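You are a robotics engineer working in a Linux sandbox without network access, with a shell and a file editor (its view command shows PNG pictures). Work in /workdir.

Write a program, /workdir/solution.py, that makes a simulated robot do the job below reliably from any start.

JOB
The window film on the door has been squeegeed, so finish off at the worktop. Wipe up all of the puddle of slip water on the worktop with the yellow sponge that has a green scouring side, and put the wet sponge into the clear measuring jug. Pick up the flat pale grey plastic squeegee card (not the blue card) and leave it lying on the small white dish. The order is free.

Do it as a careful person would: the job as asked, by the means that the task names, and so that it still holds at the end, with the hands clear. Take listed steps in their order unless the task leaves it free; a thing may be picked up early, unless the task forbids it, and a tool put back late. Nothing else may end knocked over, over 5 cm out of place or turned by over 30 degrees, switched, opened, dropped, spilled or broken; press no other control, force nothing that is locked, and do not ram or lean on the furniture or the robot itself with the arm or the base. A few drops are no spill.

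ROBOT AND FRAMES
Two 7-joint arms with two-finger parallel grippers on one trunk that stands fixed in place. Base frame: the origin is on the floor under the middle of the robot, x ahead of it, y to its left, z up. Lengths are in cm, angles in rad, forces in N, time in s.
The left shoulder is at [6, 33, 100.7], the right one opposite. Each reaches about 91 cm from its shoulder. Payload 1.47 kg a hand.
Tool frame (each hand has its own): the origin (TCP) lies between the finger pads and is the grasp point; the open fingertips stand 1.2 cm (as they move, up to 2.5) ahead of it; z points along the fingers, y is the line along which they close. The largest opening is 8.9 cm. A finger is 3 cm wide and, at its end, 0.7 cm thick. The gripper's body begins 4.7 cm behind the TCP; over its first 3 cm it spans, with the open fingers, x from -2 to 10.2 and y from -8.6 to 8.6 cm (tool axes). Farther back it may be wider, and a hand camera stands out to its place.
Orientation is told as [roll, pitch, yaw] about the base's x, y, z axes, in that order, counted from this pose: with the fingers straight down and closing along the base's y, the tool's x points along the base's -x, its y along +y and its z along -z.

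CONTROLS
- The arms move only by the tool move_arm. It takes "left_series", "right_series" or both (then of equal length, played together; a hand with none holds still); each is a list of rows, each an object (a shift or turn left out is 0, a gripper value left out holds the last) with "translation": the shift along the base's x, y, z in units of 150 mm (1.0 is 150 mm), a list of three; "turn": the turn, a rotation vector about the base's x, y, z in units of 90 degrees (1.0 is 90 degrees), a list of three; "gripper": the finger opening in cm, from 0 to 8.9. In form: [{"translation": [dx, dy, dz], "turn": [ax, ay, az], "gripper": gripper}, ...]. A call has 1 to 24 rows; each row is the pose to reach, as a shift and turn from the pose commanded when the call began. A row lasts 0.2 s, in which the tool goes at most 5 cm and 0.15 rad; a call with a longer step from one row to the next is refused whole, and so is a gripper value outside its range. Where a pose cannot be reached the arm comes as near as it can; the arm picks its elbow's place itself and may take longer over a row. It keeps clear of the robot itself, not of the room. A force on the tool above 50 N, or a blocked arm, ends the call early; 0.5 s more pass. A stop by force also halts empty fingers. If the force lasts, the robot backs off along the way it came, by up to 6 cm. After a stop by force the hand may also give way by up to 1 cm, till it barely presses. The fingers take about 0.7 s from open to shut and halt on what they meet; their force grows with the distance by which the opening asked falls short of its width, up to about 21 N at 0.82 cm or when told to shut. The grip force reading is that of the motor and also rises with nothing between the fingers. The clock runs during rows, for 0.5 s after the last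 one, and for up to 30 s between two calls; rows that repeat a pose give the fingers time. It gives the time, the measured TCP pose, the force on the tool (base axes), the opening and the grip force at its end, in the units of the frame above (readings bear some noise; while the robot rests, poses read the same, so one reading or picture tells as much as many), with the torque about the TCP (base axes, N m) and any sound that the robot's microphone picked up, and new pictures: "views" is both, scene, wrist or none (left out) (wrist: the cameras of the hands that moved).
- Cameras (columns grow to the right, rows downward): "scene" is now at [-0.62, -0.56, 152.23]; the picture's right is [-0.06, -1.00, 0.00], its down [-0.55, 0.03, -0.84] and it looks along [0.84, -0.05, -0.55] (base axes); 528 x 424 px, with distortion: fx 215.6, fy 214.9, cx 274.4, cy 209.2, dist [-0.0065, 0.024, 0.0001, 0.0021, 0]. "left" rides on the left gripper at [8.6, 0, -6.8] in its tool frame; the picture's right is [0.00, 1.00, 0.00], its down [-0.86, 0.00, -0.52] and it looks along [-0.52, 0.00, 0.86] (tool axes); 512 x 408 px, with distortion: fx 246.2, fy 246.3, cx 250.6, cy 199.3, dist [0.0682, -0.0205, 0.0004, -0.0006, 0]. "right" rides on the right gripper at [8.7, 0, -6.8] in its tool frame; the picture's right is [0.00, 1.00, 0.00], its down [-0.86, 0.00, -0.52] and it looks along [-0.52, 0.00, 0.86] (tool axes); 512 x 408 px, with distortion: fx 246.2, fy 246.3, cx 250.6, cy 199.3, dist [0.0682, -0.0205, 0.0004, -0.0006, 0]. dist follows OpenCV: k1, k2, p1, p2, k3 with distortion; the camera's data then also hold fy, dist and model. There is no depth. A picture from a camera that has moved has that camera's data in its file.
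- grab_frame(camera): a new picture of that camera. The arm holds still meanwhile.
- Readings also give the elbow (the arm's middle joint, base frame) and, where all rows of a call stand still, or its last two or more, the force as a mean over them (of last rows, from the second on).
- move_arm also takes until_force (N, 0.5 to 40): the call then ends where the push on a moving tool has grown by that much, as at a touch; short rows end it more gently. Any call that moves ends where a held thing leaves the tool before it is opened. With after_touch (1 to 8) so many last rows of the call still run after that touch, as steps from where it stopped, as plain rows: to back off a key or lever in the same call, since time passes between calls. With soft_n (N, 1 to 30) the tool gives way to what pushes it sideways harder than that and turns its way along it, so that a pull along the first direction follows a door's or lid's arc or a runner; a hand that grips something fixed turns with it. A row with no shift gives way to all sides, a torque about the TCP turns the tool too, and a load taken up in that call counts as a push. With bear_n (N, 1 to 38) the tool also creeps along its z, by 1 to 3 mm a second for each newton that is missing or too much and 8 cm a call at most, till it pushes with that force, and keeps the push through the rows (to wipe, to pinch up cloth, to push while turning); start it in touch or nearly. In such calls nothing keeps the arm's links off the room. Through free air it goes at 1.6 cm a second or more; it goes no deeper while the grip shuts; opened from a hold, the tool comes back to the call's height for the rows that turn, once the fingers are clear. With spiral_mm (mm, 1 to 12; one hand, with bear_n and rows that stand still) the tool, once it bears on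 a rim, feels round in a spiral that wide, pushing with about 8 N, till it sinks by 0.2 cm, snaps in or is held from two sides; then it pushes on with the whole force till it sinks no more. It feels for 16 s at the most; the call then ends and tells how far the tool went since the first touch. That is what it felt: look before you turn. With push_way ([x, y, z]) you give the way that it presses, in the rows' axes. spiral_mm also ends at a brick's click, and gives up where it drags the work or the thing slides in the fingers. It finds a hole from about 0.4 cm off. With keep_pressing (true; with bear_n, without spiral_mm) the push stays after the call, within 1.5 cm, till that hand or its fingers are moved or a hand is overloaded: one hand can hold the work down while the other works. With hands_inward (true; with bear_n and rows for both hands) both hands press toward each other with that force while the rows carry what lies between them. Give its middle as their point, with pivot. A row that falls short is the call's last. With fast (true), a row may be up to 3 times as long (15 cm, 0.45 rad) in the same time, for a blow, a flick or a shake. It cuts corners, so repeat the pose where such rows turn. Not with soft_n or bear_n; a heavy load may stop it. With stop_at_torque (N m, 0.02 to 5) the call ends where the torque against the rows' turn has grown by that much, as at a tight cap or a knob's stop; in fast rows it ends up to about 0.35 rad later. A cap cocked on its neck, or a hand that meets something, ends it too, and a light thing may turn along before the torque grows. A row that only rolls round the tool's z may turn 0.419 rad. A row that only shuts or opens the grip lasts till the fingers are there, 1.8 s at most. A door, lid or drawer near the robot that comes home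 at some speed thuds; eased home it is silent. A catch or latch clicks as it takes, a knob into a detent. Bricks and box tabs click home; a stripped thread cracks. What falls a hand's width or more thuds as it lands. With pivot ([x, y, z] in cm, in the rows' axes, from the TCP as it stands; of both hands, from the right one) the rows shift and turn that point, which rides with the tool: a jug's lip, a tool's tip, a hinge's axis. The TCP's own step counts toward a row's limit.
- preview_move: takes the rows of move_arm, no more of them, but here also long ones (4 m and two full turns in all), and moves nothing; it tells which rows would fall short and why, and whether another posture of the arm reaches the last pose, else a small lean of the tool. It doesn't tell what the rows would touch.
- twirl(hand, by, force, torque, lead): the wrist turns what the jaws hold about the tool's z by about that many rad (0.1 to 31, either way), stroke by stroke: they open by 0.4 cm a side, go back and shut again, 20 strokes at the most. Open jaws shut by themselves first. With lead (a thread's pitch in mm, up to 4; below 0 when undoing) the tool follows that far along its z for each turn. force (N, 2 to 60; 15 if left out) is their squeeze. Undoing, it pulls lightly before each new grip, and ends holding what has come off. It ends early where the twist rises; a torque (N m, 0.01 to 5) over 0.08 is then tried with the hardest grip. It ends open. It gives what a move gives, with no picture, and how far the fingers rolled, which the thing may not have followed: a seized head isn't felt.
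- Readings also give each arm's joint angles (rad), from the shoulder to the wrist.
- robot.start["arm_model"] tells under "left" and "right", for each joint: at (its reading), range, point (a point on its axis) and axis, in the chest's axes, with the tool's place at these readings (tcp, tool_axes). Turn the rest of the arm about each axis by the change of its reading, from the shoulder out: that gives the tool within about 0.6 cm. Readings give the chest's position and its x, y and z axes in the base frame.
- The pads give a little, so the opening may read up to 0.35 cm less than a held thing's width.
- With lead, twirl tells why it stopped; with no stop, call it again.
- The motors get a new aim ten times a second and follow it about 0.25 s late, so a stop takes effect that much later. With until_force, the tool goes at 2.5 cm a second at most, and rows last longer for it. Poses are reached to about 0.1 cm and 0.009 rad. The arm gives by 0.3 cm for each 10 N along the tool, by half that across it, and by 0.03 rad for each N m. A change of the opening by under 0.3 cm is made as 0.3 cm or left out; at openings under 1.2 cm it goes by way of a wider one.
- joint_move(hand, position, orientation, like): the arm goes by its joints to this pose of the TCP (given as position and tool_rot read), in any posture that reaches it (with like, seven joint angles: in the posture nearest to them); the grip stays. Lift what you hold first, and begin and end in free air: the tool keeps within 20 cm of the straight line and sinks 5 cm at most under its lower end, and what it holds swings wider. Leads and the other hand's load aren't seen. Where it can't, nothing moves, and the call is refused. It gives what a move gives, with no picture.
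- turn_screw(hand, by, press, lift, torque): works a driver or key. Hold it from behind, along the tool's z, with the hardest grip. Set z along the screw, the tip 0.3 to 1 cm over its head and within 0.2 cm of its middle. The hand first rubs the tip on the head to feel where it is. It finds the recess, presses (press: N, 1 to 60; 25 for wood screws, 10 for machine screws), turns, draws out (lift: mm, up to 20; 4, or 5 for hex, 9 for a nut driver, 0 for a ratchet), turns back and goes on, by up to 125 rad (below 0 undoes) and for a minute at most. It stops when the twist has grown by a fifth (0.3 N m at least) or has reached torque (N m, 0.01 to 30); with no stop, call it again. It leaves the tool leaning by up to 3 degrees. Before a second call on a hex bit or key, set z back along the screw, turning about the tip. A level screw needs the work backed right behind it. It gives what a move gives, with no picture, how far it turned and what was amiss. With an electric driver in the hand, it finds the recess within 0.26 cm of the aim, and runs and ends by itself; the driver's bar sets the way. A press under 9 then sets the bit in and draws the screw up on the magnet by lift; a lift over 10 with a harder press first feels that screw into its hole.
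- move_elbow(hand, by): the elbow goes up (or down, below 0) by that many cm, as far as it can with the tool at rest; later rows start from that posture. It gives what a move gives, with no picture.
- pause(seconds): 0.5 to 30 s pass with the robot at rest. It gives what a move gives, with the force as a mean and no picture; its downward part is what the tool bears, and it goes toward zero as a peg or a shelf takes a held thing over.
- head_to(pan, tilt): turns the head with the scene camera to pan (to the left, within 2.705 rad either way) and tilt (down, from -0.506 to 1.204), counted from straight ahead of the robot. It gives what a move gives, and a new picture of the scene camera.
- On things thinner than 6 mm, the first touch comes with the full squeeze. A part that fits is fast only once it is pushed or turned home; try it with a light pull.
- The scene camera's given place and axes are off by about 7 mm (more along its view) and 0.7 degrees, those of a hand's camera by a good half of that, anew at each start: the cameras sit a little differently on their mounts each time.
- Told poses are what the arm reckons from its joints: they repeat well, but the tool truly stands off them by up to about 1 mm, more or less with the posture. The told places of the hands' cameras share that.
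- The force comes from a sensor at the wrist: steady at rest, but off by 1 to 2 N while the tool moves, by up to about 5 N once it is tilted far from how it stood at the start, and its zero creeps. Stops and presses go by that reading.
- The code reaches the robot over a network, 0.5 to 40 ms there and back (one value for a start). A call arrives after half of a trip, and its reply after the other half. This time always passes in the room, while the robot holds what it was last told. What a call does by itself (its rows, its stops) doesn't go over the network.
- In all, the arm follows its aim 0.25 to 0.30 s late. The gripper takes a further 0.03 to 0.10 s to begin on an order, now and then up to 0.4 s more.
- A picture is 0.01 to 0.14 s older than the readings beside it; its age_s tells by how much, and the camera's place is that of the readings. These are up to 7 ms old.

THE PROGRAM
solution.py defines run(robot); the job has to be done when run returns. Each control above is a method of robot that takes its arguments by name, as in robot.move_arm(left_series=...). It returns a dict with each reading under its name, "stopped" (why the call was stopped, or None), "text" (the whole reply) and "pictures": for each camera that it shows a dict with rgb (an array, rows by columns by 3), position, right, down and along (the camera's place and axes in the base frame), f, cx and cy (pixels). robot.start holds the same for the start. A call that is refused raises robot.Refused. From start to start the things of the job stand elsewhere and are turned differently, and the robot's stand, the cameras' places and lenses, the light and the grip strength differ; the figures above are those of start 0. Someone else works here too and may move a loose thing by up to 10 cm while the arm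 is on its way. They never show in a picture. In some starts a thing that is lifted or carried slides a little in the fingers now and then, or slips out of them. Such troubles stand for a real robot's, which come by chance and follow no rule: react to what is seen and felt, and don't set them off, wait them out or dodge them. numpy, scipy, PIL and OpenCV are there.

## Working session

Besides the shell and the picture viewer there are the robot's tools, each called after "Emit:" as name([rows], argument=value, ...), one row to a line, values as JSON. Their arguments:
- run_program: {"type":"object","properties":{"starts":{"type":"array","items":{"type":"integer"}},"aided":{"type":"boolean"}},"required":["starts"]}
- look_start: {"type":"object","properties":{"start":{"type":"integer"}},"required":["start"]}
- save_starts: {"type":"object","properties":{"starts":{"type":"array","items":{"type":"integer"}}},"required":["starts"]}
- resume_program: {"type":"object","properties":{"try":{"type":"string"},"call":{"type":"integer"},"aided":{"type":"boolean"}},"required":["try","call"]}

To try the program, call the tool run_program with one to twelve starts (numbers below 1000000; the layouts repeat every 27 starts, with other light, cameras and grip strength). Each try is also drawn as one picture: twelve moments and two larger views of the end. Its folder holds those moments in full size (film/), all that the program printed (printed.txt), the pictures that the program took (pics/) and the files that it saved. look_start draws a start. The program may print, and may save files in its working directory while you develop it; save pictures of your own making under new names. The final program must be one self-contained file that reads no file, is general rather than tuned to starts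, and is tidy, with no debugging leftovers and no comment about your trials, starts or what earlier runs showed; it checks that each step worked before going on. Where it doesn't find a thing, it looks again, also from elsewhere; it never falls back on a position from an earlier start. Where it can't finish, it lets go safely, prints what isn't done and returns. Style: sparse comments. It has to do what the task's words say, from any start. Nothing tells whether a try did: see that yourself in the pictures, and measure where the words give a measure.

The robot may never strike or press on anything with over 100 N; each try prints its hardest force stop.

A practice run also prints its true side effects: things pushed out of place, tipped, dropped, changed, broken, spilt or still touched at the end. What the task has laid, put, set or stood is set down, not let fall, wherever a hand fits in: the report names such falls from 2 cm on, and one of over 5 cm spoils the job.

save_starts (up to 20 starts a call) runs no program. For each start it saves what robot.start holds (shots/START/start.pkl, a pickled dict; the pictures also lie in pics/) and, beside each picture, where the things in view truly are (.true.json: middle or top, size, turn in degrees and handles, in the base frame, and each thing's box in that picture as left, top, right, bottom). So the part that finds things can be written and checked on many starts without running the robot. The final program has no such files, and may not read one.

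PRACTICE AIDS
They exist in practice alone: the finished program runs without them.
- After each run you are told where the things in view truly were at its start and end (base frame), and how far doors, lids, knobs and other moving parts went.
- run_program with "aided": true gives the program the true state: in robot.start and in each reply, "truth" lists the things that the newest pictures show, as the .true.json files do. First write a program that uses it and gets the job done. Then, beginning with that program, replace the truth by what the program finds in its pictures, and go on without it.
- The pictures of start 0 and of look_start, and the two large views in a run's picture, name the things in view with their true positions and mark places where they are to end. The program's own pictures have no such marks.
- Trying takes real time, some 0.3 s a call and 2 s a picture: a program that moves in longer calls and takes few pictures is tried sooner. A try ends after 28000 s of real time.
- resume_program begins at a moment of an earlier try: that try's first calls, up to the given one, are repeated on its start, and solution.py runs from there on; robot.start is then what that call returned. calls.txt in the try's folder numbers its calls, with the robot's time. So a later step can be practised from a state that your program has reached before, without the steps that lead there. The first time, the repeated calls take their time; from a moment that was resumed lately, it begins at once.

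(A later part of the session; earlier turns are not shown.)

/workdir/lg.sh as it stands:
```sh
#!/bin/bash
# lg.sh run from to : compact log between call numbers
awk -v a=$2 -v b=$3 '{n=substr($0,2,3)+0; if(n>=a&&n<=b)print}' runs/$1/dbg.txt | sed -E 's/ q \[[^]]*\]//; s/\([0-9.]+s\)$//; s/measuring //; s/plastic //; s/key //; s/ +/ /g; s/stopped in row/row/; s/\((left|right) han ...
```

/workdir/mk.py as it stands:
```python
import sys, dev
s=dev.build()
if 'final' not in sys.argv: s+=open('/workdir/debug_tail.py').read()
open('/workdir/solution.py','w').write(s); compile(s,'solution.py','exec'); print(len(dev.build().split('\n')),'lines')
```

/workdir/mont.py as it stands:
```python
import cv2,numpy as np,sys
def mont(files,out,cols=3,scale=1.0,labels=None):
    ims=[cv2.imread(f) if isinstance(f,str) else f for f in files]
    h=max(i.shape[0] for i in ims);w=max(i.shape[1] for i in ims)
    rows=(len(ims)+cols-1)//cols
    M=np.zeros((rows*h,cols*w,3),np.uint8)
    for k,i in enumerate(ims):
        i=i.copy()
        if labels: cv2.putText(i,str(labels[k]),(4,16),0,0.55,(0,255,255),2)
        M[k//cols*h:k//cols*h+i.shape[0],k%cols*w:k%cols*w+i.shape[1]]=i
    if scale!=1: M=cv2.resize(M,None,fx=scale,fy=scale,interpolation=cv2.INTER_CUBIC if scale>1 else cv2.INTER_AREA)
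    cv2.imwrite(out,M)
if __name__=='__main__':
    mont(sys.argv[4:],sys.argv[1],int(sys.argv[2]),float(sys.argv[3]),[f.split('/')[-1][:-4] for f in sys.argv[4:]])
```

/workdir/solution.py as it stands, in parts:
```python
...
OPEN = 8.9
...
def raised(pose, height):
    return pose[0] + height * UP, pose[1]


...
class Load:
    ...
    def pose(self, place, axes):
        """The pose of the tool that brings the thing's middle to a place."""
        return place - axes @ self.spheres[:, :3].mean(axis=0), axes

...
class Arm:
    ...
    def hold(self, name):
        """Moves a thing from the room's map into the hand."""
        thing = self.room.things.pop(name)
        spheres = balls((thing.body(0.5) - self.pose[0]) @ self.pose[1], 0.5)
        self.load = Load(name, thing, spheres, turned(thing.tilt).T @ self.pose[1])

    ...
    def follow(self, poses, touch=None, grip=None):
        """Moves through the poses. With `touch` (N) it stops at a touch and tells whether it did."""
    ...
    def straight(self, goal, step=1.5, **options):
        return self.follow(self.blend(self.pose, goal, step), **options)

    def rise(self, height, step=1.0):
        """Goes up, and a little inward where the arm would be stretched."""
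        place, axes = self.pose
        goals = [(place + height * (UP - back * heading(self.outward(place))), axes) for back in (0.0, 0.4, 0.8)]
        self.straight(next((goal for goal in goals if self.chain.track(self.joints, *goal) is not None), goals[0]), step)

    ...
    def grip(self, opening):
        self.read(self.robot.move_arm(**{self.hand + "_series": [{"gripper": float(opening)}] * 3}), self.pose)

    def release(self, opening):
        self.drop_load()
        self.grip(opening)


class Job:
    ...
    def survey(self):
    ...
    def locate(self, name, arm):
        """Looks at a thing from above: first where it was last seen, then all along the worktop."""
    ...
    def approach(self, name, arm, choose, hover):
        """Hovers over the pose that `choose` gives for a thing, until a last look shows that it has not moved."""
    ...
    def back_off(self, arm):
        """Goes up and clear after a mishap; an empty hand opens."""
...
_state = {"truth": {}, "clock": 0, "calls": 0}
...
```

```bash
cd /workdir && cat > inhand.py <<'E'
import sys,glob,cv2,numpy as np,os
# width of the held card's front edge and its row, picture by picture
def run(d,hand):
    out=[]
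    fs=sorted(glob.glob(f'runs/{d}/pics/*_{hand}.png'))
    ref=None
    for f in fs:
        im=cv2.imread(f).astype(float)
        col=im[100:200,200:225].mean(1)  # left of the rib
        pale=np.log(col[:,0]+5)-np.log(col[:,2]+5); lum=np.log(col.mean(1)+5)
        g=np.abs(np.diff(pale))+np.abs(np.diff(lum))
        i=g[35:75].argmax()+35; w=g[i-1:i+2]; out.append(f"{os.path.basename(f)[:3]}:{100+i+(w[2]-w[0])/w.sum():.1f}")
    print(d,' '.join(out[4:60]))
for d in sys.argv[1:]: run(d,'right')
E
python3 inhand.py 015_start70 015_start67 014_start55 015_start66 | cut -c1-700
```

```text
015_start70 020:145.0 022:144.9 025:145.0 027:145.0 030:145.0 032:145.0 035:145.0 037:145.0 040:145.0 042:145.0 045:145.1 047:145.1 050:145.1 052:145.2 055:145.2 057:145.2 060:145.7 062:145.9 065:145.8 067:145.8 070:145.8 072:145.9 075:145.9 077:145.9 080:145.9 082:145.9 085:145.9 087:146.0 090:146.1 092:146.0 095:146.0 097:146.0 099:145.9 102:146.0 104:146.0 106:146.0 109:146.1 111:146.0 113:146.2 116:146.1 118:147.9 120:146.2 123:146.3 125:146.2 127:147.0 130:146.2 132:146.2 134:146.2 137:146.9 139:146.2 141:146.9 144:146.2 146:146.8 148:146.9 150:146.9 153:146.9
015_start67 021:155.8 023:153.9 026:155.7 028:153.9 031:155.8 033:153.9 036:155.8 038:153.9 041:155.8 043:153.9 046:155.8 048:153.9 051:155.7 053:153.9 056:155.8 058:153.9 061:155.7 063:154.1 066:155.9 068:154.1 071:155.9 076:147.0 123:170.8 125:174.0 145:147.0
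014_start55 020:153.1 022:153.0 025:150.2 027:150.3 031:150.3 035:150.7 039:150.9 042:153.8 044:153.9 048:150.9 050:150.9 054:151.0 058:151.2 062:151.1 065:154.1 067:154.1 070:151.1 072:151.2 076:151.2 080:151.7 084:151.8 086:154.8 090:152.0 092:151.8 095:151.8 098:151.8 102:152.1 106:152.0 108:155.0 110:152.2 113:152.0 115:152.0 119:152.1 122:152.6 126:152.8 128:155.4 130:155.7 133:152.8 138:152.3 143:152.0 147:152.0 150:152.2 152:155.3 155:155.2 159:152.8 164:152.9 167:152.8 171:152.7
015_start66 023:138.0 026:168.1 036:160.9 038:158.9 043:136.0 046:170.1 056:156.2 058:155.9 061:156.2 063:156.0 066:156.9 068:156.2 073:145.2 076:135.8 085:158.2 088:157.8 090:159.0 095:148.9 097:134.5 107:156.9 110:156.2 112:157.0 114:156.3 117:157.0 119:156.7 121:157.0 124:156.8 126:157.2 128:156.8 131:157.3 135:138.0 137:174.0 147:156.9 149:156.6 151:157.1 156:137.9 158:158.0 160:139.2 162:158.9 165:139.0 167:158.1 170:139.9 172:158.2 175:139.1 177:158.2 179:139.1 182:139.0 185:157.1 187:139.1 189:157.2 192:139.0 195:156.8 197:139.1 199:157.9 201:139.0 203:158.7
```

```bash
cd /workdir && ./lg.sh 015_start66 8 60 | sed -E 's/sponge\[[^]]*\] jug\[[^]]*\] //' | grep -v -E "grasp|back_off|_pose|is_on" | head -70
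```

```text
8 pic right card[53.4, -2.2, 91.3] dish[57.6, -20.0, 92.2]
8 card 0.7 -> Thing([53.4 -2.2], 10, h0.3+0.0, t0, s0.92) 
9 right 2 [53.17, -1.16, 98.26] F [-0.3, 0.0, 0.3] o 8.88 0.1 
10 right 5 [53.2, -1.16, 96.75] F [-0.1, 0.3, 0.2] o 3.4 0.1 
11 right 5 [53.14, -1.15, 94.97] F [-0.2, 0.1, 0.0] o 3.4 0.0 
12 right 22 [53.17, -1.16, 93.85] F [0.0, 0.1, 0.4] o 3.4 0.1 row 15 : touch
13 right 3 [53.17, -1.16, 93.96] F [0.2, 0.3, 2.5] o 0.8 27.9 
14 right 7 [53.18, -1.19, 96.57] F [-0.4, 0.0, -0.2] o 0.0 21.1 row 6 : the held thing left the tool; the commanded 
14 take_card RAISED Trouble('the held thing slipped out')
15 right 3 [53.18, -1.19, 96.57] F [-0.2, -0.1, 0.1] o 1.48 0.0 
16 right 5 [53.21, -1.18, 100.1] F [-0.4, 0.4, 0.0] o 1.48 0.0 
17 right 3 [53.22, -1.21, 100.06] F [-0.1, 0.0, 0.1] o 8.88 0.0 
18 right 10 [45.5, -7.36, 118.55] F [-0.1, 0.1, 0.1] o 8.88 0.0 
19 pic right card[53.5, -2.5, 91.3] dish[57.6, -20.0, 92.2]
19 card 0.85 -> Thing([53.3 -2.3], 10, h0.3+0.0, t0, s0.93) 
19 dish 0.85 -> Thing([ 57.4 -19.7], 0, h2.3+0.0, t0, s0.99) 
20 right 10 [53.12, -1.37, 98.25] F [-0.2, 0.1, 0.2] o 8.88 0.0 
21 pic right card[53.5, -2.5, 91.3] dish[57.6, -20.0, 92.2]
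21 card 0.7 -> Thing([53.6 -2.4], 9, h0.3+0.0, t0, s0.92) 
22 right 2 [53.43, -1.4, 98.26] F [-0.1, 0.0, 0.0] o 8.88 0.0 
23 right 5 [53.43, -1.38, 96.73] F [-0.3, 0.2, 0.1] o 3.36 0.1 
24 right 5 [53.44, -1.43, 94.99] F [-0.2, 0.0, 0.0] o 3.36 0.0 
25 right 22 [53.44, -1.43, 93.84] F [-0.5, 0.1, 0.8] o 3.36 0.3 row 15 : touch
26 right 3 [53.47, -1.43, 93.92] F [-0.1, -0.1, 2.4] o 0.8 27.8 
27 right 7 [53.35, -1.46, 96.82] F [-0.2, 0.1, -0.1] o 0.8 27.9 
27 take_card -> None 
28 right 10 [57.24, -18.74, 98.72] F [-0.3, 0.1, -0.3] o 0.8 28.7 
29 pic right card[57.3, -19.5, 96.1] dish[57.6, -20.0, 92.2]
29 dish 0.35 -> Thing([ 57.6 -20.2], 0, h2.3+0.0, t0, s0.52) 
30 right 14 [59.28, -41.85, 118.53] F [-0.3, -0.6, -0.3] o 0.8 27.9 
31 pic right card[60.7, -41.3, 116.3] dish[57.6, -20.0, 92.2]
31 dish 0.85 -> Thing([ 57.4 -19.7], 0, h2.3+0.0, t0, s0.99) 
32 right 14 [57.47, -20.91, 100.66] F [0.0, 0.0, 0.6] o 0.0 22.6 row 12 : the held thing left the tool; the commanded
32 lay_card RAISED Trouble('the held thing slipped out')
33 right 3 [57.46, -20.88, 100.66] F [0.0, 0.3, 0.3] o 8.88 0.1 
34 right 10 [48.58, -23.73, 118.45] F [0.0, -0.1, 0.2] o 8.88 0.1 
35 pic right card[61.5, -29.8, 91.3] dish[57.6, -20.0, 92.2]
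35 card 0.85 -> Thing([ 61.3 -29.5], 44, h0.3+0.0, t0, s0.91) 
35 dish 0.85 -> Thing([ 57.5 -19.7], 0, h2.3+0.0, t0, s0.99) 
36 right 11 [60.58, -28.8, 98.2] F [-0.3, 0.1, 0.0] o 8.88 0.1 
37 pic right card[61.5, -29.8, 91.3] dish[57.6, -20.0, 92.2]
37 card 0.7 -> Thing([ 61.4 -29.8], 44, h0.3+0.0, t0, s0.94) 
38 right 2 [60.74, -29.02, 98.26] F [-0.1, 0.2, 0.0] o 8.88 0.0 
39 right 5 [60.73, -29.03, 96.71] F [-0.2, -0.1, 0.0] o 3.4 0.1 
40 right 5 [60.74, -29.03, 94.91] F [-0.1, 0.4, -0.2] o 3.4 0.1 
41 right 22 [60.71, -29.04, 93.85] F [-0.1, 0.0, 0.1] o 3.4 0.3 row 13 : touch
42 right 3 [60.73, -29.03, 93.95] F [0.1, -0.3, 2.2] o 0.8 27.6 
43 right 7 [60.7, -29.01, 96.85] F [-0.3, 0.1, -0.2] o 0.8 28.1 
43 take_card -> None 
44 right 7 [56.78, -18.96, 98.75] F [0.0, 0.1, -0.3] o 0.8 28.1 
45 pic right card[57.3, -19.5, 96.1] dish[57.6, -20.0, 92.2]
45 dish 0.35 -> Thing([ 57.3 -19.5], 0, h2.3+0.0, t0, s0.24) 
46 right 14 [59.37, -41.84, 118.47] F [-0.2, 0.2, -0.1] o 0.8 27.5 
47 pic right card[60.9, -41.2, 116.4] dish[57.6, -20.0, 92.2]
47 dish 0.85 -> Thing([ 57.3 -19.6], 0, h2.3+0.0, t0, s0.99) 
48 right 14 [56.61, -18.82, 98.79] F [-0.1, 0.3, -0.3] o 0.8 27.9 
49 pic right card[57.1, -19.3, 96.2] dish[57.6, -20.0, 92.2]
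49 dish 0.35 -> Thing([ 57.7 -20.1], 0, h2.3+0.0, t0, s0.35) 
50 right 14 [59.22, -41.74, 118.54] F [-0.2, 0.1, -0.2] o 0.8 28.3 
51 pic right card[60.7, -41.1, 116.4] dish[57.6, -20.0, 92.2]
51 dish 0.85 -> Thing([ 57.4 -19.6], 0, h2.3+0.0, t0, s0.99) 
52 right 14 [56.72, -18.87, 98.75] F [0.1, 0.0, 0.5] o 0.8 28.0 
53 pic right card[57.2, -19.4, 96.1] dish[57.6, -20.0, 92.2]
53 dish 0.35 -> Thing([ 57.8 -20.1], 0, h2.3+0.0, t0, s0.29) 
54 right 14 [59.34, -41.71, 118.55] F [0.0, -0.1, 0.1] o 0.8 28.1 
55 pic right card[60.8, -41.1, 116.4] dish[57.6, -20.0, 92.2]
55 dish 0.85 -> Thing([ 57.4 -19.7], 0, h2.3+0.0, t0, s0.99) 
56 right 14 [57.9, -29.39, 107.86] F [-0.3, -0.1, 0.1] o 0.0 21.6 row 8 : the held thing left the tool; the commanded heard: thud
56 lay_card RAISED Trouble('the held thing slipped out')
57 right 3 [57.89, -29.36, 107.82] F [-0.2, 0.1, 0.1] o 8.88 0.1 
```

```bash
cd /workdir && ./lg.sh 015_start66 176 250 | sed -E 's/card\[[^]]*\] dish\[[^]]*\]//' | grep -v -E "grasp|back_off|is_on" | head -90 | cut -c1-130
```

```text
176 right 6 [50.02, -28.5, 128.99] F [0.0, 0.0, 0.3] o 8.88 0.0 
177 left 9 [65.66, 23.48, 118.52] F [-0.2, 0.1, 0.9] o 8.88 0.0 
178 pic left sponge[54.8, 8.4, 92.6] jug[74.4, 23.3, 98.2] 
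178 jug 0.85 -> Thing([75.1 22. ], 115, h14.5+0.0, t0, s0.80) 
179 left 10 [46.47, 12.79, 118.53] F [-0.1, 0.1, 0.6] o 8.88 0.0 
180 pic left sponge[54.8, 8.4, 92.6] jug[74.4, 23.3, 98.2] 
180 sponge 0.85 -> Thing([54.8 8.5], 4, h3.2+0.0, t0, s0.90) 
181 left 10 [54.79, 8.54, 98.26] F [0.0, 0.0, 0.5] o 8.88 0.0 
182 pic left sponge[54.8, 8.4, 92.6] jug[74.4, 23.3, 98.2] 
182 sponge 0.7 -> Thing([55. 8.5], 4, h3.2+0.0, t0, s0.88) 
183 left 2 [55.04, 8.55, 98.36] F [-0.2, 0.2, 0.2] o 8.88 0.2 
184 left 9 [55.02, 8.55, 93.81] F [-0.1, 0.2, 0.3] o 8.88 0.1 
185 left 3 [55.1, 8.47, 94.03] F [-0.4, 0.2, 3.3] o 4.76 7.8 
186 left 4 [55.03, 8.5, 95.91] F [0.1, 0.1, 0.1] o 4.76 6.4 
186 staging_pose -> [56. 7. 93.8] yaw153 lean0>90 
187 left 6 [56.0, 7.04, 95.82] F [0.2, 0.0, -0.1] o 4.76 7.0 
188 left 13 [56.04, 7.05, 94.21] F [0.2, 0.1, 1.0] o 4.76 6.7 row 12 : touch
189 left 3 [56.04, 7.06, 94.22] F [0.1, 0.3, 0.0] o 8.88 0.0 
190 left 7 [55.98, 7.03, 99.21] F [0.2, 0.1, -0.1] o 8.88 0.1 
191 left 3 [55.98, 7.04, 99.17] F [0.2, 0.2, -0.1] o 8.88 0.0 
192 left 10 [47.69, 11.37, 118.49] F [-0.3, -0.2, 0.7] o 8.88 0.1 
193 pic left sponge[55.9, 7.1, 92.6] jug[74.4, 23.3, 98.2] 
193 sponge 0.85 -> Thing([55.9 7.2], 153, h3.2+0.0, t0, s0.89) 
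194 left 10 [53.14, 8.61, 99.19] F [-0.5, 0.2, 0.7] o 8.88 0.1 
195 pic left sponge[55.9, 7.1, 92.6] jug[74.4, 23.3, 98.2] 
195 sponge 0.7 -> Thing([55.7 7.2], 153, h3.2+0.0, t0, s0.90) 
196 left 2 [53.03, 8.61, 99.25] F [-0.7, 0.1, 0.9] o 8.88 0.1 
197 left 10 [52.98, 8.54, 94.27] F [-0.6, 0.0, 1.0] o 8.88 0.1 
198 left 3 [53.0, 8.54, 94.44] F [-1.4, 0.6, 3.6] o 4.76 5.6 
199 left 4 [52.98, 8.61, 96.3] F [-0.5, -0.1, 0.7] o 4.72 4.0 
199 take_sponge -> None 
200 left 5 [62.34, 4.97, 96.25] F [-0.6, 0.2, 0.8] o 4.72 4.2 
201 left 17 [62.29, 4.87, 94.43] F [-0.8, 0.1, 3.4] o 4.76 5.3 row 17 : touch
202 left 23 [64.74, 3.19, 94.31] F [-1.5, -1.2, 3.8] o 4.76 4.9 
203 left 23 [64.67, 3.26, 94.32] F [-1.6, -1.5, 3.8] o 4.76 4.6 
204 left 23 [63.85, 1.72, 94.32] F [-0.9, -1.5, 4.0] o 4.76 5.8 
205 left 23 [63.81, 1.74, 94.31] F [-1.3, -1.6, 4.1] o 4.76 4.9 
206 left 23 [62.93, 0.22, 94.34] F [-1.4, -1.8, 3.8] o 4.76 4.8 
207 left 23 [62.89, 0.14, 94.3] F [-1.4, -1.6, 3.9] o 4.76 4.7 
208 left 5 [64.71, 3.24, 94.31] F [-1.6, -1.9, 4.1] o 4.76 5.1 
209 left 5 [64.78, 3.39, 96.67] F [-0.5, 0.0, 0.5] o 4.72 3.9 
209 wipe ndarray -> None 
210 left 7 [55.68, 13.91, 97.12] F [-0.5, 0.3, 0.3] o 4.72 3.9 
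211 pic left sponge[59.0, 12.6, 94.9] jug[74.4, 23.3, 98.2] 
212 pic right sponge[59.0, 12.6, 94.9] jug[74.4, 23.3, 98.2] 
213 right 12 [67.37, -19.34, 110.53] F [-0.6, 0.2, 0.1] o 8.88 0.1 
214 pic right sponge[59.0, 12.6, 94.9] jug[74.4, 23.3, 98.2] 
215 right 12 [49.95, -28.49, 129.02] F [-0.2, 0.5, 0.3] o 8.88 0.1 
215 water_left -> list0 
216 left 7 [55.67, 13.89, 111.12] F [-0.3, -0.1, 0.4] o 4.72 4.1 
216 jug_pose -> [ 74.2 22.8 115.7] yaw-41 lean29>-41 
217 left 23 [66.97, 21.32, 118.56] F [-0.3, -0.1, 0.2] o 4.72 4.1 
218 left 6 [74.25, 22.74, 115.68] F [0.0, 0.0, 0.3] o 4.72 3.8 
219 pic left sponge[75.5, 21.6, 111.9] jug[74.4, 23.3, 98.2] 
219 jug 0.35 -> Thing([71.9 26.3], 280, h14.5+0.0, t0, s0.58) 
219 jug_pose -> [ 71. 27. 115.7] yaw-37 lean29>-37 
220 left 4 [71.0, 27.04, 115.61] F [-0.2, 0.0, 0.2] o 4.72 4.2 
221 pic left sponge[72.3, 26.0, 111.9] jug[74.4, 23.3, 98.2] 
221 jug 0.35 -> Thing([74.6 21.9], 110, h14.5+0.0, t0, s0.70) 
221 jug_pose -> [ 73.7 22.7 115.7] yaw-41 lean29>-41 
222 left 4 [73.69, 22.71, 115.74] F [0.1, 0.0, 0.8] o 4.72 4.3 
223 pic left sponge[74.9, 21.6, 112.0] jug[74.4, 23.3, 98.2] 
223 jug 0.35 -> Thing([76.7 15. ], 240, h14.5+0.0, t0, s0.59) 
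223 jug_pose -> [ 75.6 16.1 115.6] yaw-46 lean34>-46 
224 left 5 [75.62, 16.04, 115.52] F [0.1, 0.1, 0.2] o 4.72 3.8 
225 pic left sponge[77.0, 14.6, 111.9] jug[74.4, 23.3, 98.2] 
225 jug 0.35 -> Thing([75.5 24. ], 0, h14.5+0.0, t0, s0.61) 
225 jug_pose -> [ 74.6 24.8 115.7] yaw-39 lean29>-39 
226 left 7 [74.69, 24.73, 115.71] F [-0.1, 0.0, 0.5] o 4.72 3.9 
227 pic left sponge[75.9, 23.6, 111.9] jug[74.4, 23.3, 98.2] 
227 jug 0.35 -> Thing([74.7 21.9], 265, h14.5+0.0, t0, s0.69) 
227 put_in_jug RAISED Trouble('the hand does not line up with the jug')
227 jug_pose -> [ 73.8 22.7 115.7] yaw-41 lean29>-41 
228 left 2 [73.86, 22.65, 115.69] F [-0.2, -0.1, 0.3] o 4.72 4.5 
229 pic left sponge[75.1, 21.5, 111.9] jug[74.4, 23.3, 98.2] 
229 jug 0.35 -> Thing([76.6 14.8], 250, h14.5+0.0, t0, s0.59) 
229 jug_pose -> [ 75.5 15.8 115.6] yaw-46 lean34>-46 
230 left 5 [75.58, 15.8, 115.51] F [-0.3, 0.3, 0.7] o 4.72 4.5 
231 pic left sponge[76.9, 14.3, 111.9] jug[74.4, 23.3, 98.2] 
231 jug 0.35 -> Thing([75.4 23.9], 355, h14.5+0.0, t0, s0.62) 
231 jug_pose -> [ 74.5 24.7 115.7] yaw-39 lean29>-39 
232 left 7 [74.47, 24.63, 115.65] F [0.1, 0.3, 0.0] o 4.72 3.7 
233 pic left sponge[75.7, 23.5, 111.9] jug[74.4, 23.3, 98.2] 
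233 jug 0.35 -> Thing([74.6 22. ], 265, h14.5+0.0, t0, s0.70) 
233 jug_pose -> [ 73.7 22.8 115.7] yaw-41 lean29>-41 
234 left 2 [73.73, 22.77, 115.71] F [0.0, -0.2, 0.4] o 4.72 3.6 
235 pic left sponge[75.0, 21.6, 111.9] jug[74.4, 23.3, 98.2] 
235 jug 0.35 -> Thing([76.5 15. ], 250, h14.5+0.0, t0, s0.59) 
235 jug_pose -> [ 75.4 16. 115.6] yaw-46 lean34>-46 
236 left 5 [75.47, 15.96, 115.53] F [-0.3, 0.1, 0.7] o 4.72 4.0 
```

```bash
cd /workdir && ls runs/015_start66/pics/*left.png | tail -16 | xargs -n1 basename | tr '\n' ' '; F=$(ls runs/015_start66/pics/*left.png | tail -13 | head -6); python3 mont.py view/a.png 3 1.0 $F
```

```text
226_left.png 229_left.png 247_left.png 256_left.png 258_left.png 260_left.png 262_left.png 264_left.png 266_left.png 268_left.png 270_left.png 272_left.png 274_left.png 276_left.png 278_left.png 281_left.png 
```

View /workdir/view/a.png

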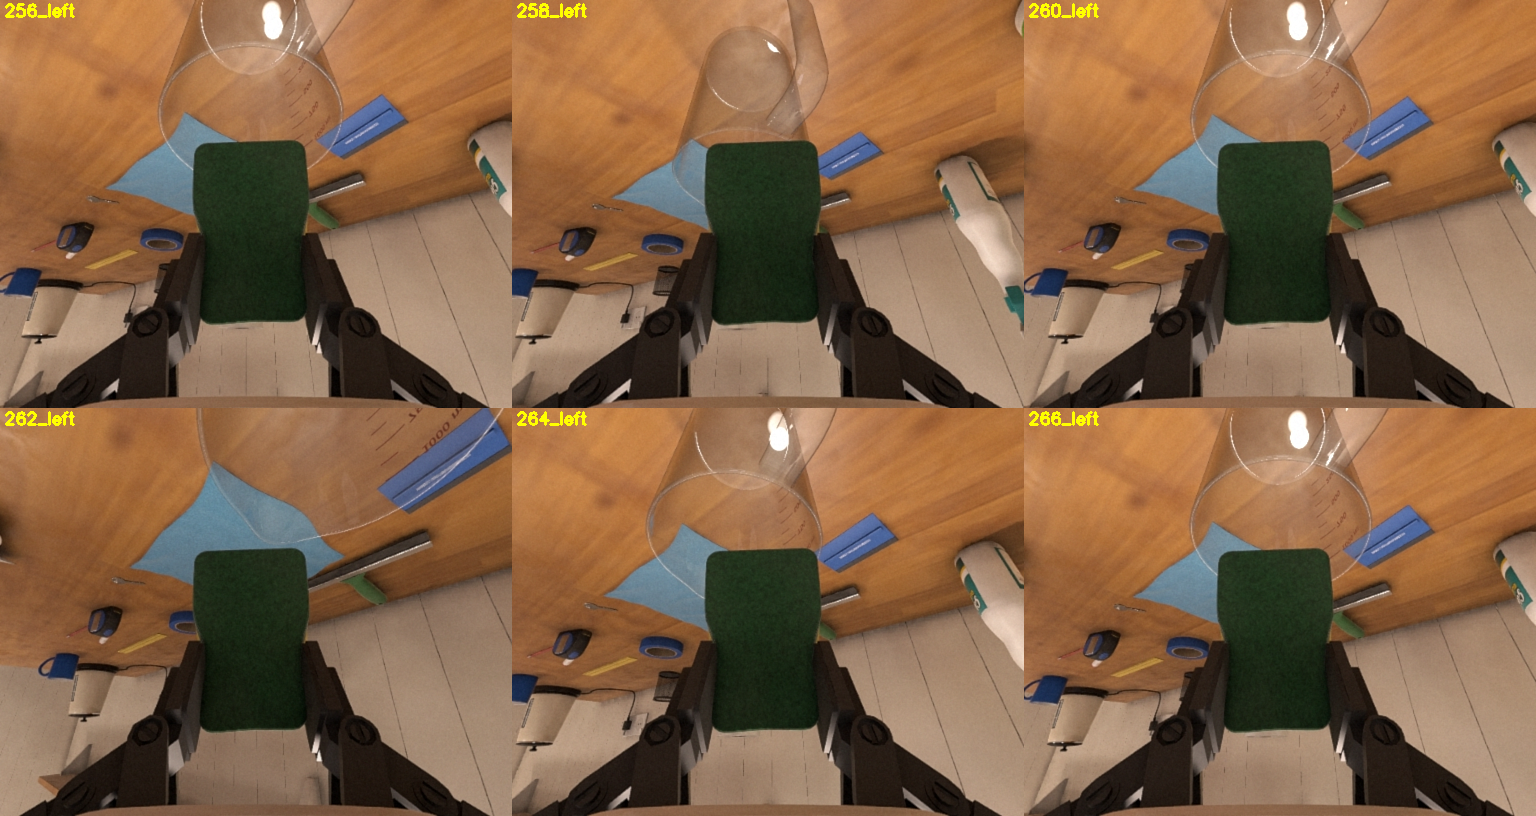

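```bash
cd /workdir && cat > exp_grip.py <<'E'

def _run(robot):
    job = Job(robot); job.survey(); arm = job.right
    home = None
    for variant in ["still", "fast", "press", "soft", "slow"] * 2:
        try:
            job.locate("card", arm)
            grasp = job.approach("card", arm, job.card_grasp, 4.5)
            if home is None: home = grasp[0].copy()
            arm.straight(raised(grasp, 3.0), step=0.4, grip=3.4)
            arm.straight(raised(grasp, 1.2), step=0.5, touch=4)
            arm.straight(raised(grasp, -0.8), step=0.1, touch=2)
            z0 = arm.pose[0][2]
            if variant == "press": arm.straight(raised(arm.pose, -0.2))
            arm.grip(0.65 if variant == "soft" else 0)
            info = f"{variant} z0={z0:.2f} z={arm.measured[0][2]:.2f} o={arm.opening} g={arm.squeeze}"
            arm.hold("card"); t0 = _state["clock"]
            try:
                arm.rise(1.0, step=0.4)
                p = arm.pose
                while _state["clock"] - t0 < 40:
                    if variant == "still": arm.follow([p] * 15)
                    else:
                        q = (p[0] + [10, 3, 0], p[1]); st = 0.7 if variant == "slow" else 2.5
                        arm.straight(q, step=st); arm.straight(p, step=st)
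                print(info, "held", arm.opening)
                arm.straight(raised(arm.pose, -1.0), step=0.3); arm.release(2.5); arm.rise(4); arm.grip(OPEN)
            except Trouble as e:
                print(info, f"slip after {_state['clock']-t0:.1f}")
                job.back_off(arm)
        except Trouble as e:
            print(variant, e); job.back_off(arm)
E
python3 mk.py && cat exp_grip.py >> solution.py
```

```text
1106 lines
```

Emit:
run_program(starts=[66,71,70], aided=true)

```text
start 66: the program ran to its end; ended at 358 s after 170 calls; force stops 0; side effects: card was dropped, not set down; sponge was laid on the spill, not wiped over it; picture: runs/016_start66/film.png
truly, at the start (base frame, cm): sponge middle [54.8, 8.4, 92.6]; measuring jug middle [74.4, 23.3, 98.2], turned 114.0 degrees; plastic card middle [53.4, -2.2, 91.3], turned 12.0 degrees; key dish middle [57.6, -20.0, 92.2], turned 24.0 degrees
truly, at the end (base frame, cm): sponge middle [54.8, 8.4, 92.6]; measuring jug middle [74.4, 23.3, 98.2], turned 114.0 degrees; plastic card middle [60.6, -21.8, 93.7], turned 30.0 degrees; key dish middle [57.0, -19.5, 92.2], turned 25.0 degrees; door key middle [80.4, -23.3, 91.1], turned 31.0 degrees; tool drawer middle [71.6, -5.8, 76.0], slid to 0.0 (shut 0.0, open 42.0); tape measure middle [82.0, -41.0, 94.3], turned 70.0 degrees; microfibre cloth middle [91.3, -2.7, 91.1], its own corners [[78.5, -17.8, 91.2], [104.5, -15.8, 91.1], [103.1, 10.7, 91.1], [77.2, 8.7, 91.1]], 100% lying open; sprayer trigger middle [82.2, 47.1, 111.5], turned to -0.0 degrees (shut 0.0, open 22.0); masking tape middle [100.0, -32.0, 92.2], turned 0.0 degrees; spray head middle [84.8, 48.1, 104.2], turned 20.0 degrees
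truly, parts that move: sprayer trigger turns from 0 (shut) to 22 (open) degrees: -0 at the start, -0 to -0 on the way, -0 at the end; tool drawer slides from 0 (shut) to 420 (open) mm: 0 at the start, 0 to 0 on the way, 0 at the end; tape drawer slides from 0 (shut) to 420 (open) mm: 0 at the start, 0 to 0 on the way, 0 at the end
still z0=93.85 z=93.98 o=0.8 g=28.6 slip after 30.8
fast z0=93.84 z=93.94 o=0.8 g=28.2 slip after 6.0
press z0=93.85 z=93.92 o=0.8 g=27.7 slip after 6.5
soft z0=93.86 z=93.95 o=0.8 g=21.7 slip after 2.5
slow the held thing slipped out
still z0=95.26 z=95.44 o=0.8 g=27.8 held 0.8
fast z0=95.24 z=95.35 o=0.8 g=28.8 slip after 20.2
press z0=93.85 z=93.94 o=0.8 g=28.2 slip after 3.5
soft the held thing slipped out
slow z0=96.23 z=96.30 o=0.8 g=28.4 held 0.8

start 71: the program ran to its end; ended at 262 s after 127 calls; force stops 0; side effects: card is still touched; card was dropped, not set down; sponge was laid on the spill, not wiped over it; picture: runs/016_start71/film.png
truly, at the start (base frame, cm): sponge middle [58.6, 23.9, 92.6]; measuring jug middle [77.3, 23.8, 98.2], turned 146.0 degrees; plastic card middle [66.2, -20.9, 91.3], turned -127.0 degrees; key dish middle [57.7, -40.0, 92.2], turned 84.0 degrees; shelf lamp dimmer middle [50.4, 83.9, 115.2], turned to 0.0 degrees (shut 0.0, open 270.0); porch lamp dimmer middle [54.0, 83.9, 115.2], turned to 0.0 degrees (shut 0.0, open 270.0)
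truly, at the end (base frame, cm): sponge middle [58.6, 23.9, 92.6]; measuring jug middle [77.3, 23.8, 98.2], turned 146.0 degrees; plastic card middle [65.6, -6.5, 115.8], turned 37.0 degrees; key dish middle [57.7, -40.0, 92.2], turned 84.0 degrees; door key middle [85.3, -23.7, 91.1], turned 30.0 degrees; microfibre cloth middle [96.3, -2.7, 91.1], its own corners [[83.5, -17.8, 91.2], [109.5, -15.8, 91.1], [108.1, 10.7, 91.1], [82.2, 8.7, 91.1]], 100% lying open; tool drawer middle [76.6, -5.8, 76.0], slid to 0.0 (shut 0.0, open 42.0); sprayer trigger middle [87.2, 46.7, 111.5], turned to -0.0 degrees (shut 0.0, open 22.0)
truly, parts that move: shelf lamp dimmer turns from 0 (shut) to 270 (open) degrees: 0 at the start, 0 to 0 on the way, 0 at the end; porch lamp dimmer turns from 0 (shut) to 270 (open) degrees: 0 at the start, 0 to 0 on the way, 0 at the end; sprayer trigger turns from 0 (shut) to 22 (open) degrees: -0 at the start, -0 to -0 on the way, -0 at the end; tool drawer slides from 0 (shut) to 420 (open) mm: 0 at the start, 0 to 0 on the way, 0 at the end; tape drawer slides from 0 (shut) to 420 (open) mm: 0 at the start, 0 to 0 on the way, 0 at the end
still z0=93.81 z=93.90 o=0.79 g=22.0 held 0.79
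fast z0=93.81 z=94.11 o=0.0 g=15.5 slip after 1.0
press z0=93.80 z=93.87 o=0.79 g=22.2 slip after 3.1
soft the card is not to be seen
slow the held thing slipped out
still z0=94.01 z=94.20 o=0.0 g=16.0 slip after 1.3
fast z0=93.99 z=94.04 o=0.79 g=22.3 slip after 2.7
press the held thing slipped out
soft z0=94.20 z=94.23 o=0.79 g=1.9 slip after 2.9
slow the card is not to be seen

start 70: the program ran to its end; ended at 625 s after 315 calls; force stops 0; side effects: sponge was laid on the spill, not wiped over it; picture: runs/016_start70/film.png
truly, at the start (base frame, cm): sponge middle [58.6, 31.4, 92.6]; measuring jug middle [72.5, 51.5, 98.2], turned -47.0 degrees; plastic card middle [57.5, -16.3, 91.3], turned 46.0 degrees; key dish middle [56.0, -34.4, 92.2], turned 160.0 degrees
truly, at the end (base frame, cm): sponge middle [58.6, 31.4, 92.6]; measuring jug middle [72.5, 51.5, 98.2], turned -47.0 degrees; plastic card middle [62.7, -18.4, 91.3], turned 47.0 degrees; key dish middle [56.0, -34.4, 92.2], turned 160.0 degrees; door key middle [86.4, -21.8, 91.1], turned 30.0 degrees; tape measure middle [82.0, -36.0, 94.3], turned 70.0 degrees; tool drawer middle [71.6, -0.8, 76.0], slid to 0.0 (shut 0.0, open 42.0); microfibre cloth middle [91.3, 2.3, 91.1], its own corners [[78.5, -12.8, 91.2], [104.5, -10.8, 91.1], [103.1, 15.7, 91.1], [77.2, 13.7, 91.1]], 100% lying open; masking tape middle [100.0, -27.0, 92.2], turned 0.0 degrees
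truly, parts that move: tool drawer slides from 0 (shut) to 420 (open) mm: 0 at the start, 0 to 0 on the way, 0 at the end; tape drawer slides from 0 (shut) to 420 (open) mm: 0 at the start, 0 to 0 on the way, 0 at the end
still z0=93.86 z=93.98 o=0.81 g=28.2 held 0.81
fast z0=93.83 z=93.94 o=0.81 g=27.9 held 0.81
press z0=93.83 z=93.87 o=0.81 g=28.4 held 0.81
soft z0=93.82 z=93.93 o=0.81 g=21.8 held 0.81
slow z0=93.84 z=93.93 o=0.81 g=28.1 held 0.81
still z0=93.83 z=93.92 o=0.81 g=28.2 held 0.81
fast z0=93.83 z=93.92 o=0.81 g=27.9 held 0.81
press z0=93.84 z=93.88 o=0.81 g=27.8 held 0.81
soft z0=93.84 z=93.90 o=0.81 g=21.1 held 0.81
slow z0=93.85 z=93.97 o=0.81 g=28.3 slip after 8.3
```

```bash
cd /workdir && ./lg.sh 016_start71 20 62 | sed -E 's/sponge\[[^]]*\] jug\[[^]]*\] //; s/dish\[.*//' | grep -v -E "grasp|back_off|_pose|is_on" | head -60 | cut -c1-140; python3 - <<'E'
import cv2,glob,numpy as np
fs=sorted(glob.glob('/workdir/runs/016_start71/pics/*right.png'))
a=cv2.imread(fs[-1]); b=cv2.imread('/workdir/runs/014_start55/pics/020_right.png')[140:340,160:360]; c=cv2.imread('/workdir/runs/015_start66/pics/036_right.png')[140:340,160:360]
g=lambda i:(255*(cv2.resize(i,(600,600),interpolation=cv2.INTER_CUBIC)/255.)**0.6).astype(np.uint8)
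cv2.imwrite('/workdir/view/a.png',np.hstack([cv2.resize(a,(753,600)),g(b),g(c)]))
E
```

```text
20 right 16 [67.03, -21.51, 94.79] F [0.2, -0.3, -0.4] o 0.79 21.8 
21 right 16 [67.03, -21.51, 94.79] F [0.3, 0.0, -0.2] o 0.79 22.1 
22 right 16 [67.03, -21.51, 94.79] F [0.4, -0.1, -0.1] o 0.79 21.6 
23 right 16 [67.03, -21.51, 94.79] F [0.1, -0.2, -0.1] o 0.79 21.7 
24 right 16 [67.03, -21.51, 94.79] F [0.1, -0.1, -0.3] o 0.79 21.3 
25 right 16 [67.03, -21.51, 94.79] F [0.2, 0.0, -0.3] o 0.79 22.6 
26 right 5 [67.05, -21.52, 93.91] F [0.6, 0.2, 1.9] o 0.79 21.8 
27 right 3 [67.05, -21.53, 93.87] F [0.2, -0.2, 1.7] o 2.52 0.1 
28 right 6 [67.02, -21.5, 97.79] F [-0.1, 0.2, -0.1] o 2.52 0.0 
29 right 3 [67.02, -21.49, 97.79] F [0.0, 0.1, -0.3] o 8.88 0.0 
30 right 11 [56.99, -22.77, 118.52] F [-0.3, 0.4, -0.5] o 8.88 0.1 
31 pic right card[65.9, -20.7, 91.3] 
31 card 0.85 -> Thing([ 66. -20.6], 234, h0.3+0.0, t0, s0.93) 
32 right 11 [66.72, -21.16, 98.23] F [-0.2, 0.2, -0.1] o 8.88 0.1 
33 pic right card[65.9, -20.7, 91.3] 
33 card 0.7 -> Thing([ 66. -20.6], 234, h0.3+0.0, t0, s0.93) 
34 right 2 [66.71, -21.18, 98.25] F [-0.2, 0.1, 0.0] o 8.88 0.0 
35 right 5 [66.76, -21.18, 96.77] F [-0.2, 0.3, 0.2] o 3.36 0.0 
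36 right 5 [66.82, -21.16, 94.94] F [-0.3, 0.2, 0.3] o 3.36 0.0 
37 right 22 [66.84, -21.18, 93.81] F [-0.3, 0.2, 0.7] o 3.41 0.6 row 15 : touch
38 right 3 [66.87, -21.16, 94.11] F [-1.3, 0.4, 5.0] o 0.0 15.5 
39 right 4 [66.81, -21.18, 94.73] F [-0.2, 0.1, -0.2] o 0.0 18.2 row 4 : the held thing left the tool; the commanded 
40 right 3 [66.82, -21.17, 94.72] F [0.0, 0.3, 0.1] o 1.49 0.1 
41 right 7 [66.8, -21.19, 100.0] F [0.0, 0.4, 0.2] o 1.49 0.0 
42 right 3 [66.8, -21.19, 100.01] F [-0.1, 0.5, 0.1] o 8.88 0.0 
43 right 10 [56.71, -22.48, 118.52] F [-0.4, 0.6, -0.9] o 8.88 0.1 
44 pic right card[66.1, -20.9, 91.3] 
44 card 0.85 -> Thing([ 66.2 -20.8], 234, h0.3+0.0, t0, s0.93) 
45 right 11 [66.98, -21.38, 98.19] F [0.1, 0.3, 0.2] o 8.88 0.0 
46 pic right card[66.1, -20.9, 91.3] 
46 card 0.7 -> Thing([ 66.2 -20.9], 234, h0.3+0.0, t0, s0.93) 
47 right 2 [66.96, -21.51, 98.22] F [0.0, 0.6, -0.1] o 8.88 0.1 
48 right 5 [66.98, -21.48, 96.77] F [0.0, 0.4, 0.1] o 3.36 0.1 
49 right 5 [66.99, -21.45, 94.92] F [-0.1, 0.1, 0.0] o 3.36 0.0 
50 right 22 [67.03, -21.45, 93.8] F [0.0, 0.1, 0.3] o 3.36 0.3 row 14 : touch
51 right 2 [67.05, -21.45, 93.78] F [0.1, 0.2, 2.5] o 3.41 0.8 
52 right 3 [67.01, -21.48, 93.87] F [-1.0, 0.4, 4.4] o 0.79 22.2 
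53 right 4 [66.97, -21.48, 94.64] F [-0.5, 0.4, -0.1] o 0.79 22.5 
54 right 6 [74.39, -19.3, 94.56] F [0.2, 0.2, -0.1] o 0.79 21.8 right hand out of reach, approached as far as the arm can: row 4 (row 4: the
55 right 4 [73.47, -19.45, 96.99] F [-0.1, 0.1, -0.1] o 0.79 22.0 
56 right 11 [64.95, -10.64, 118.58] F [-0.6, 0.6, -0.7] o 0.79 22.1 
57 pic right card[66.2, -9.8, 116.4] 
57 card 0.85 -> Thing([ 56.6 -38.6], 53, h0.3+2.4, t0, s0.37) 
58 right 9 [69.95, -29.31, 118.57] F [-0.9, 0.7, -0.4] o 0.79 21.5 
59 pic right card[71.4, -28.9, 116.4] 
59 card 0.85 -> Thing([ 59.1 -40.4], 243, h0.3+2.4, t0, s0.38) 
60 right 11 [63.93, -7.06, 118.58] F [0.2, 0.3, -0.7] o 0.79 21.9 
61 pic right card[64.6, -5.7, 116.4] 
61 card 0.85 -> Thing([52.6 27.3], 174, h0.3+0.0, t0, s0.12) 
62 right 7 [65.04, -10.67, 118.58] F [-0.4, 0.7, -0.4] o 0.79 22.0 
```

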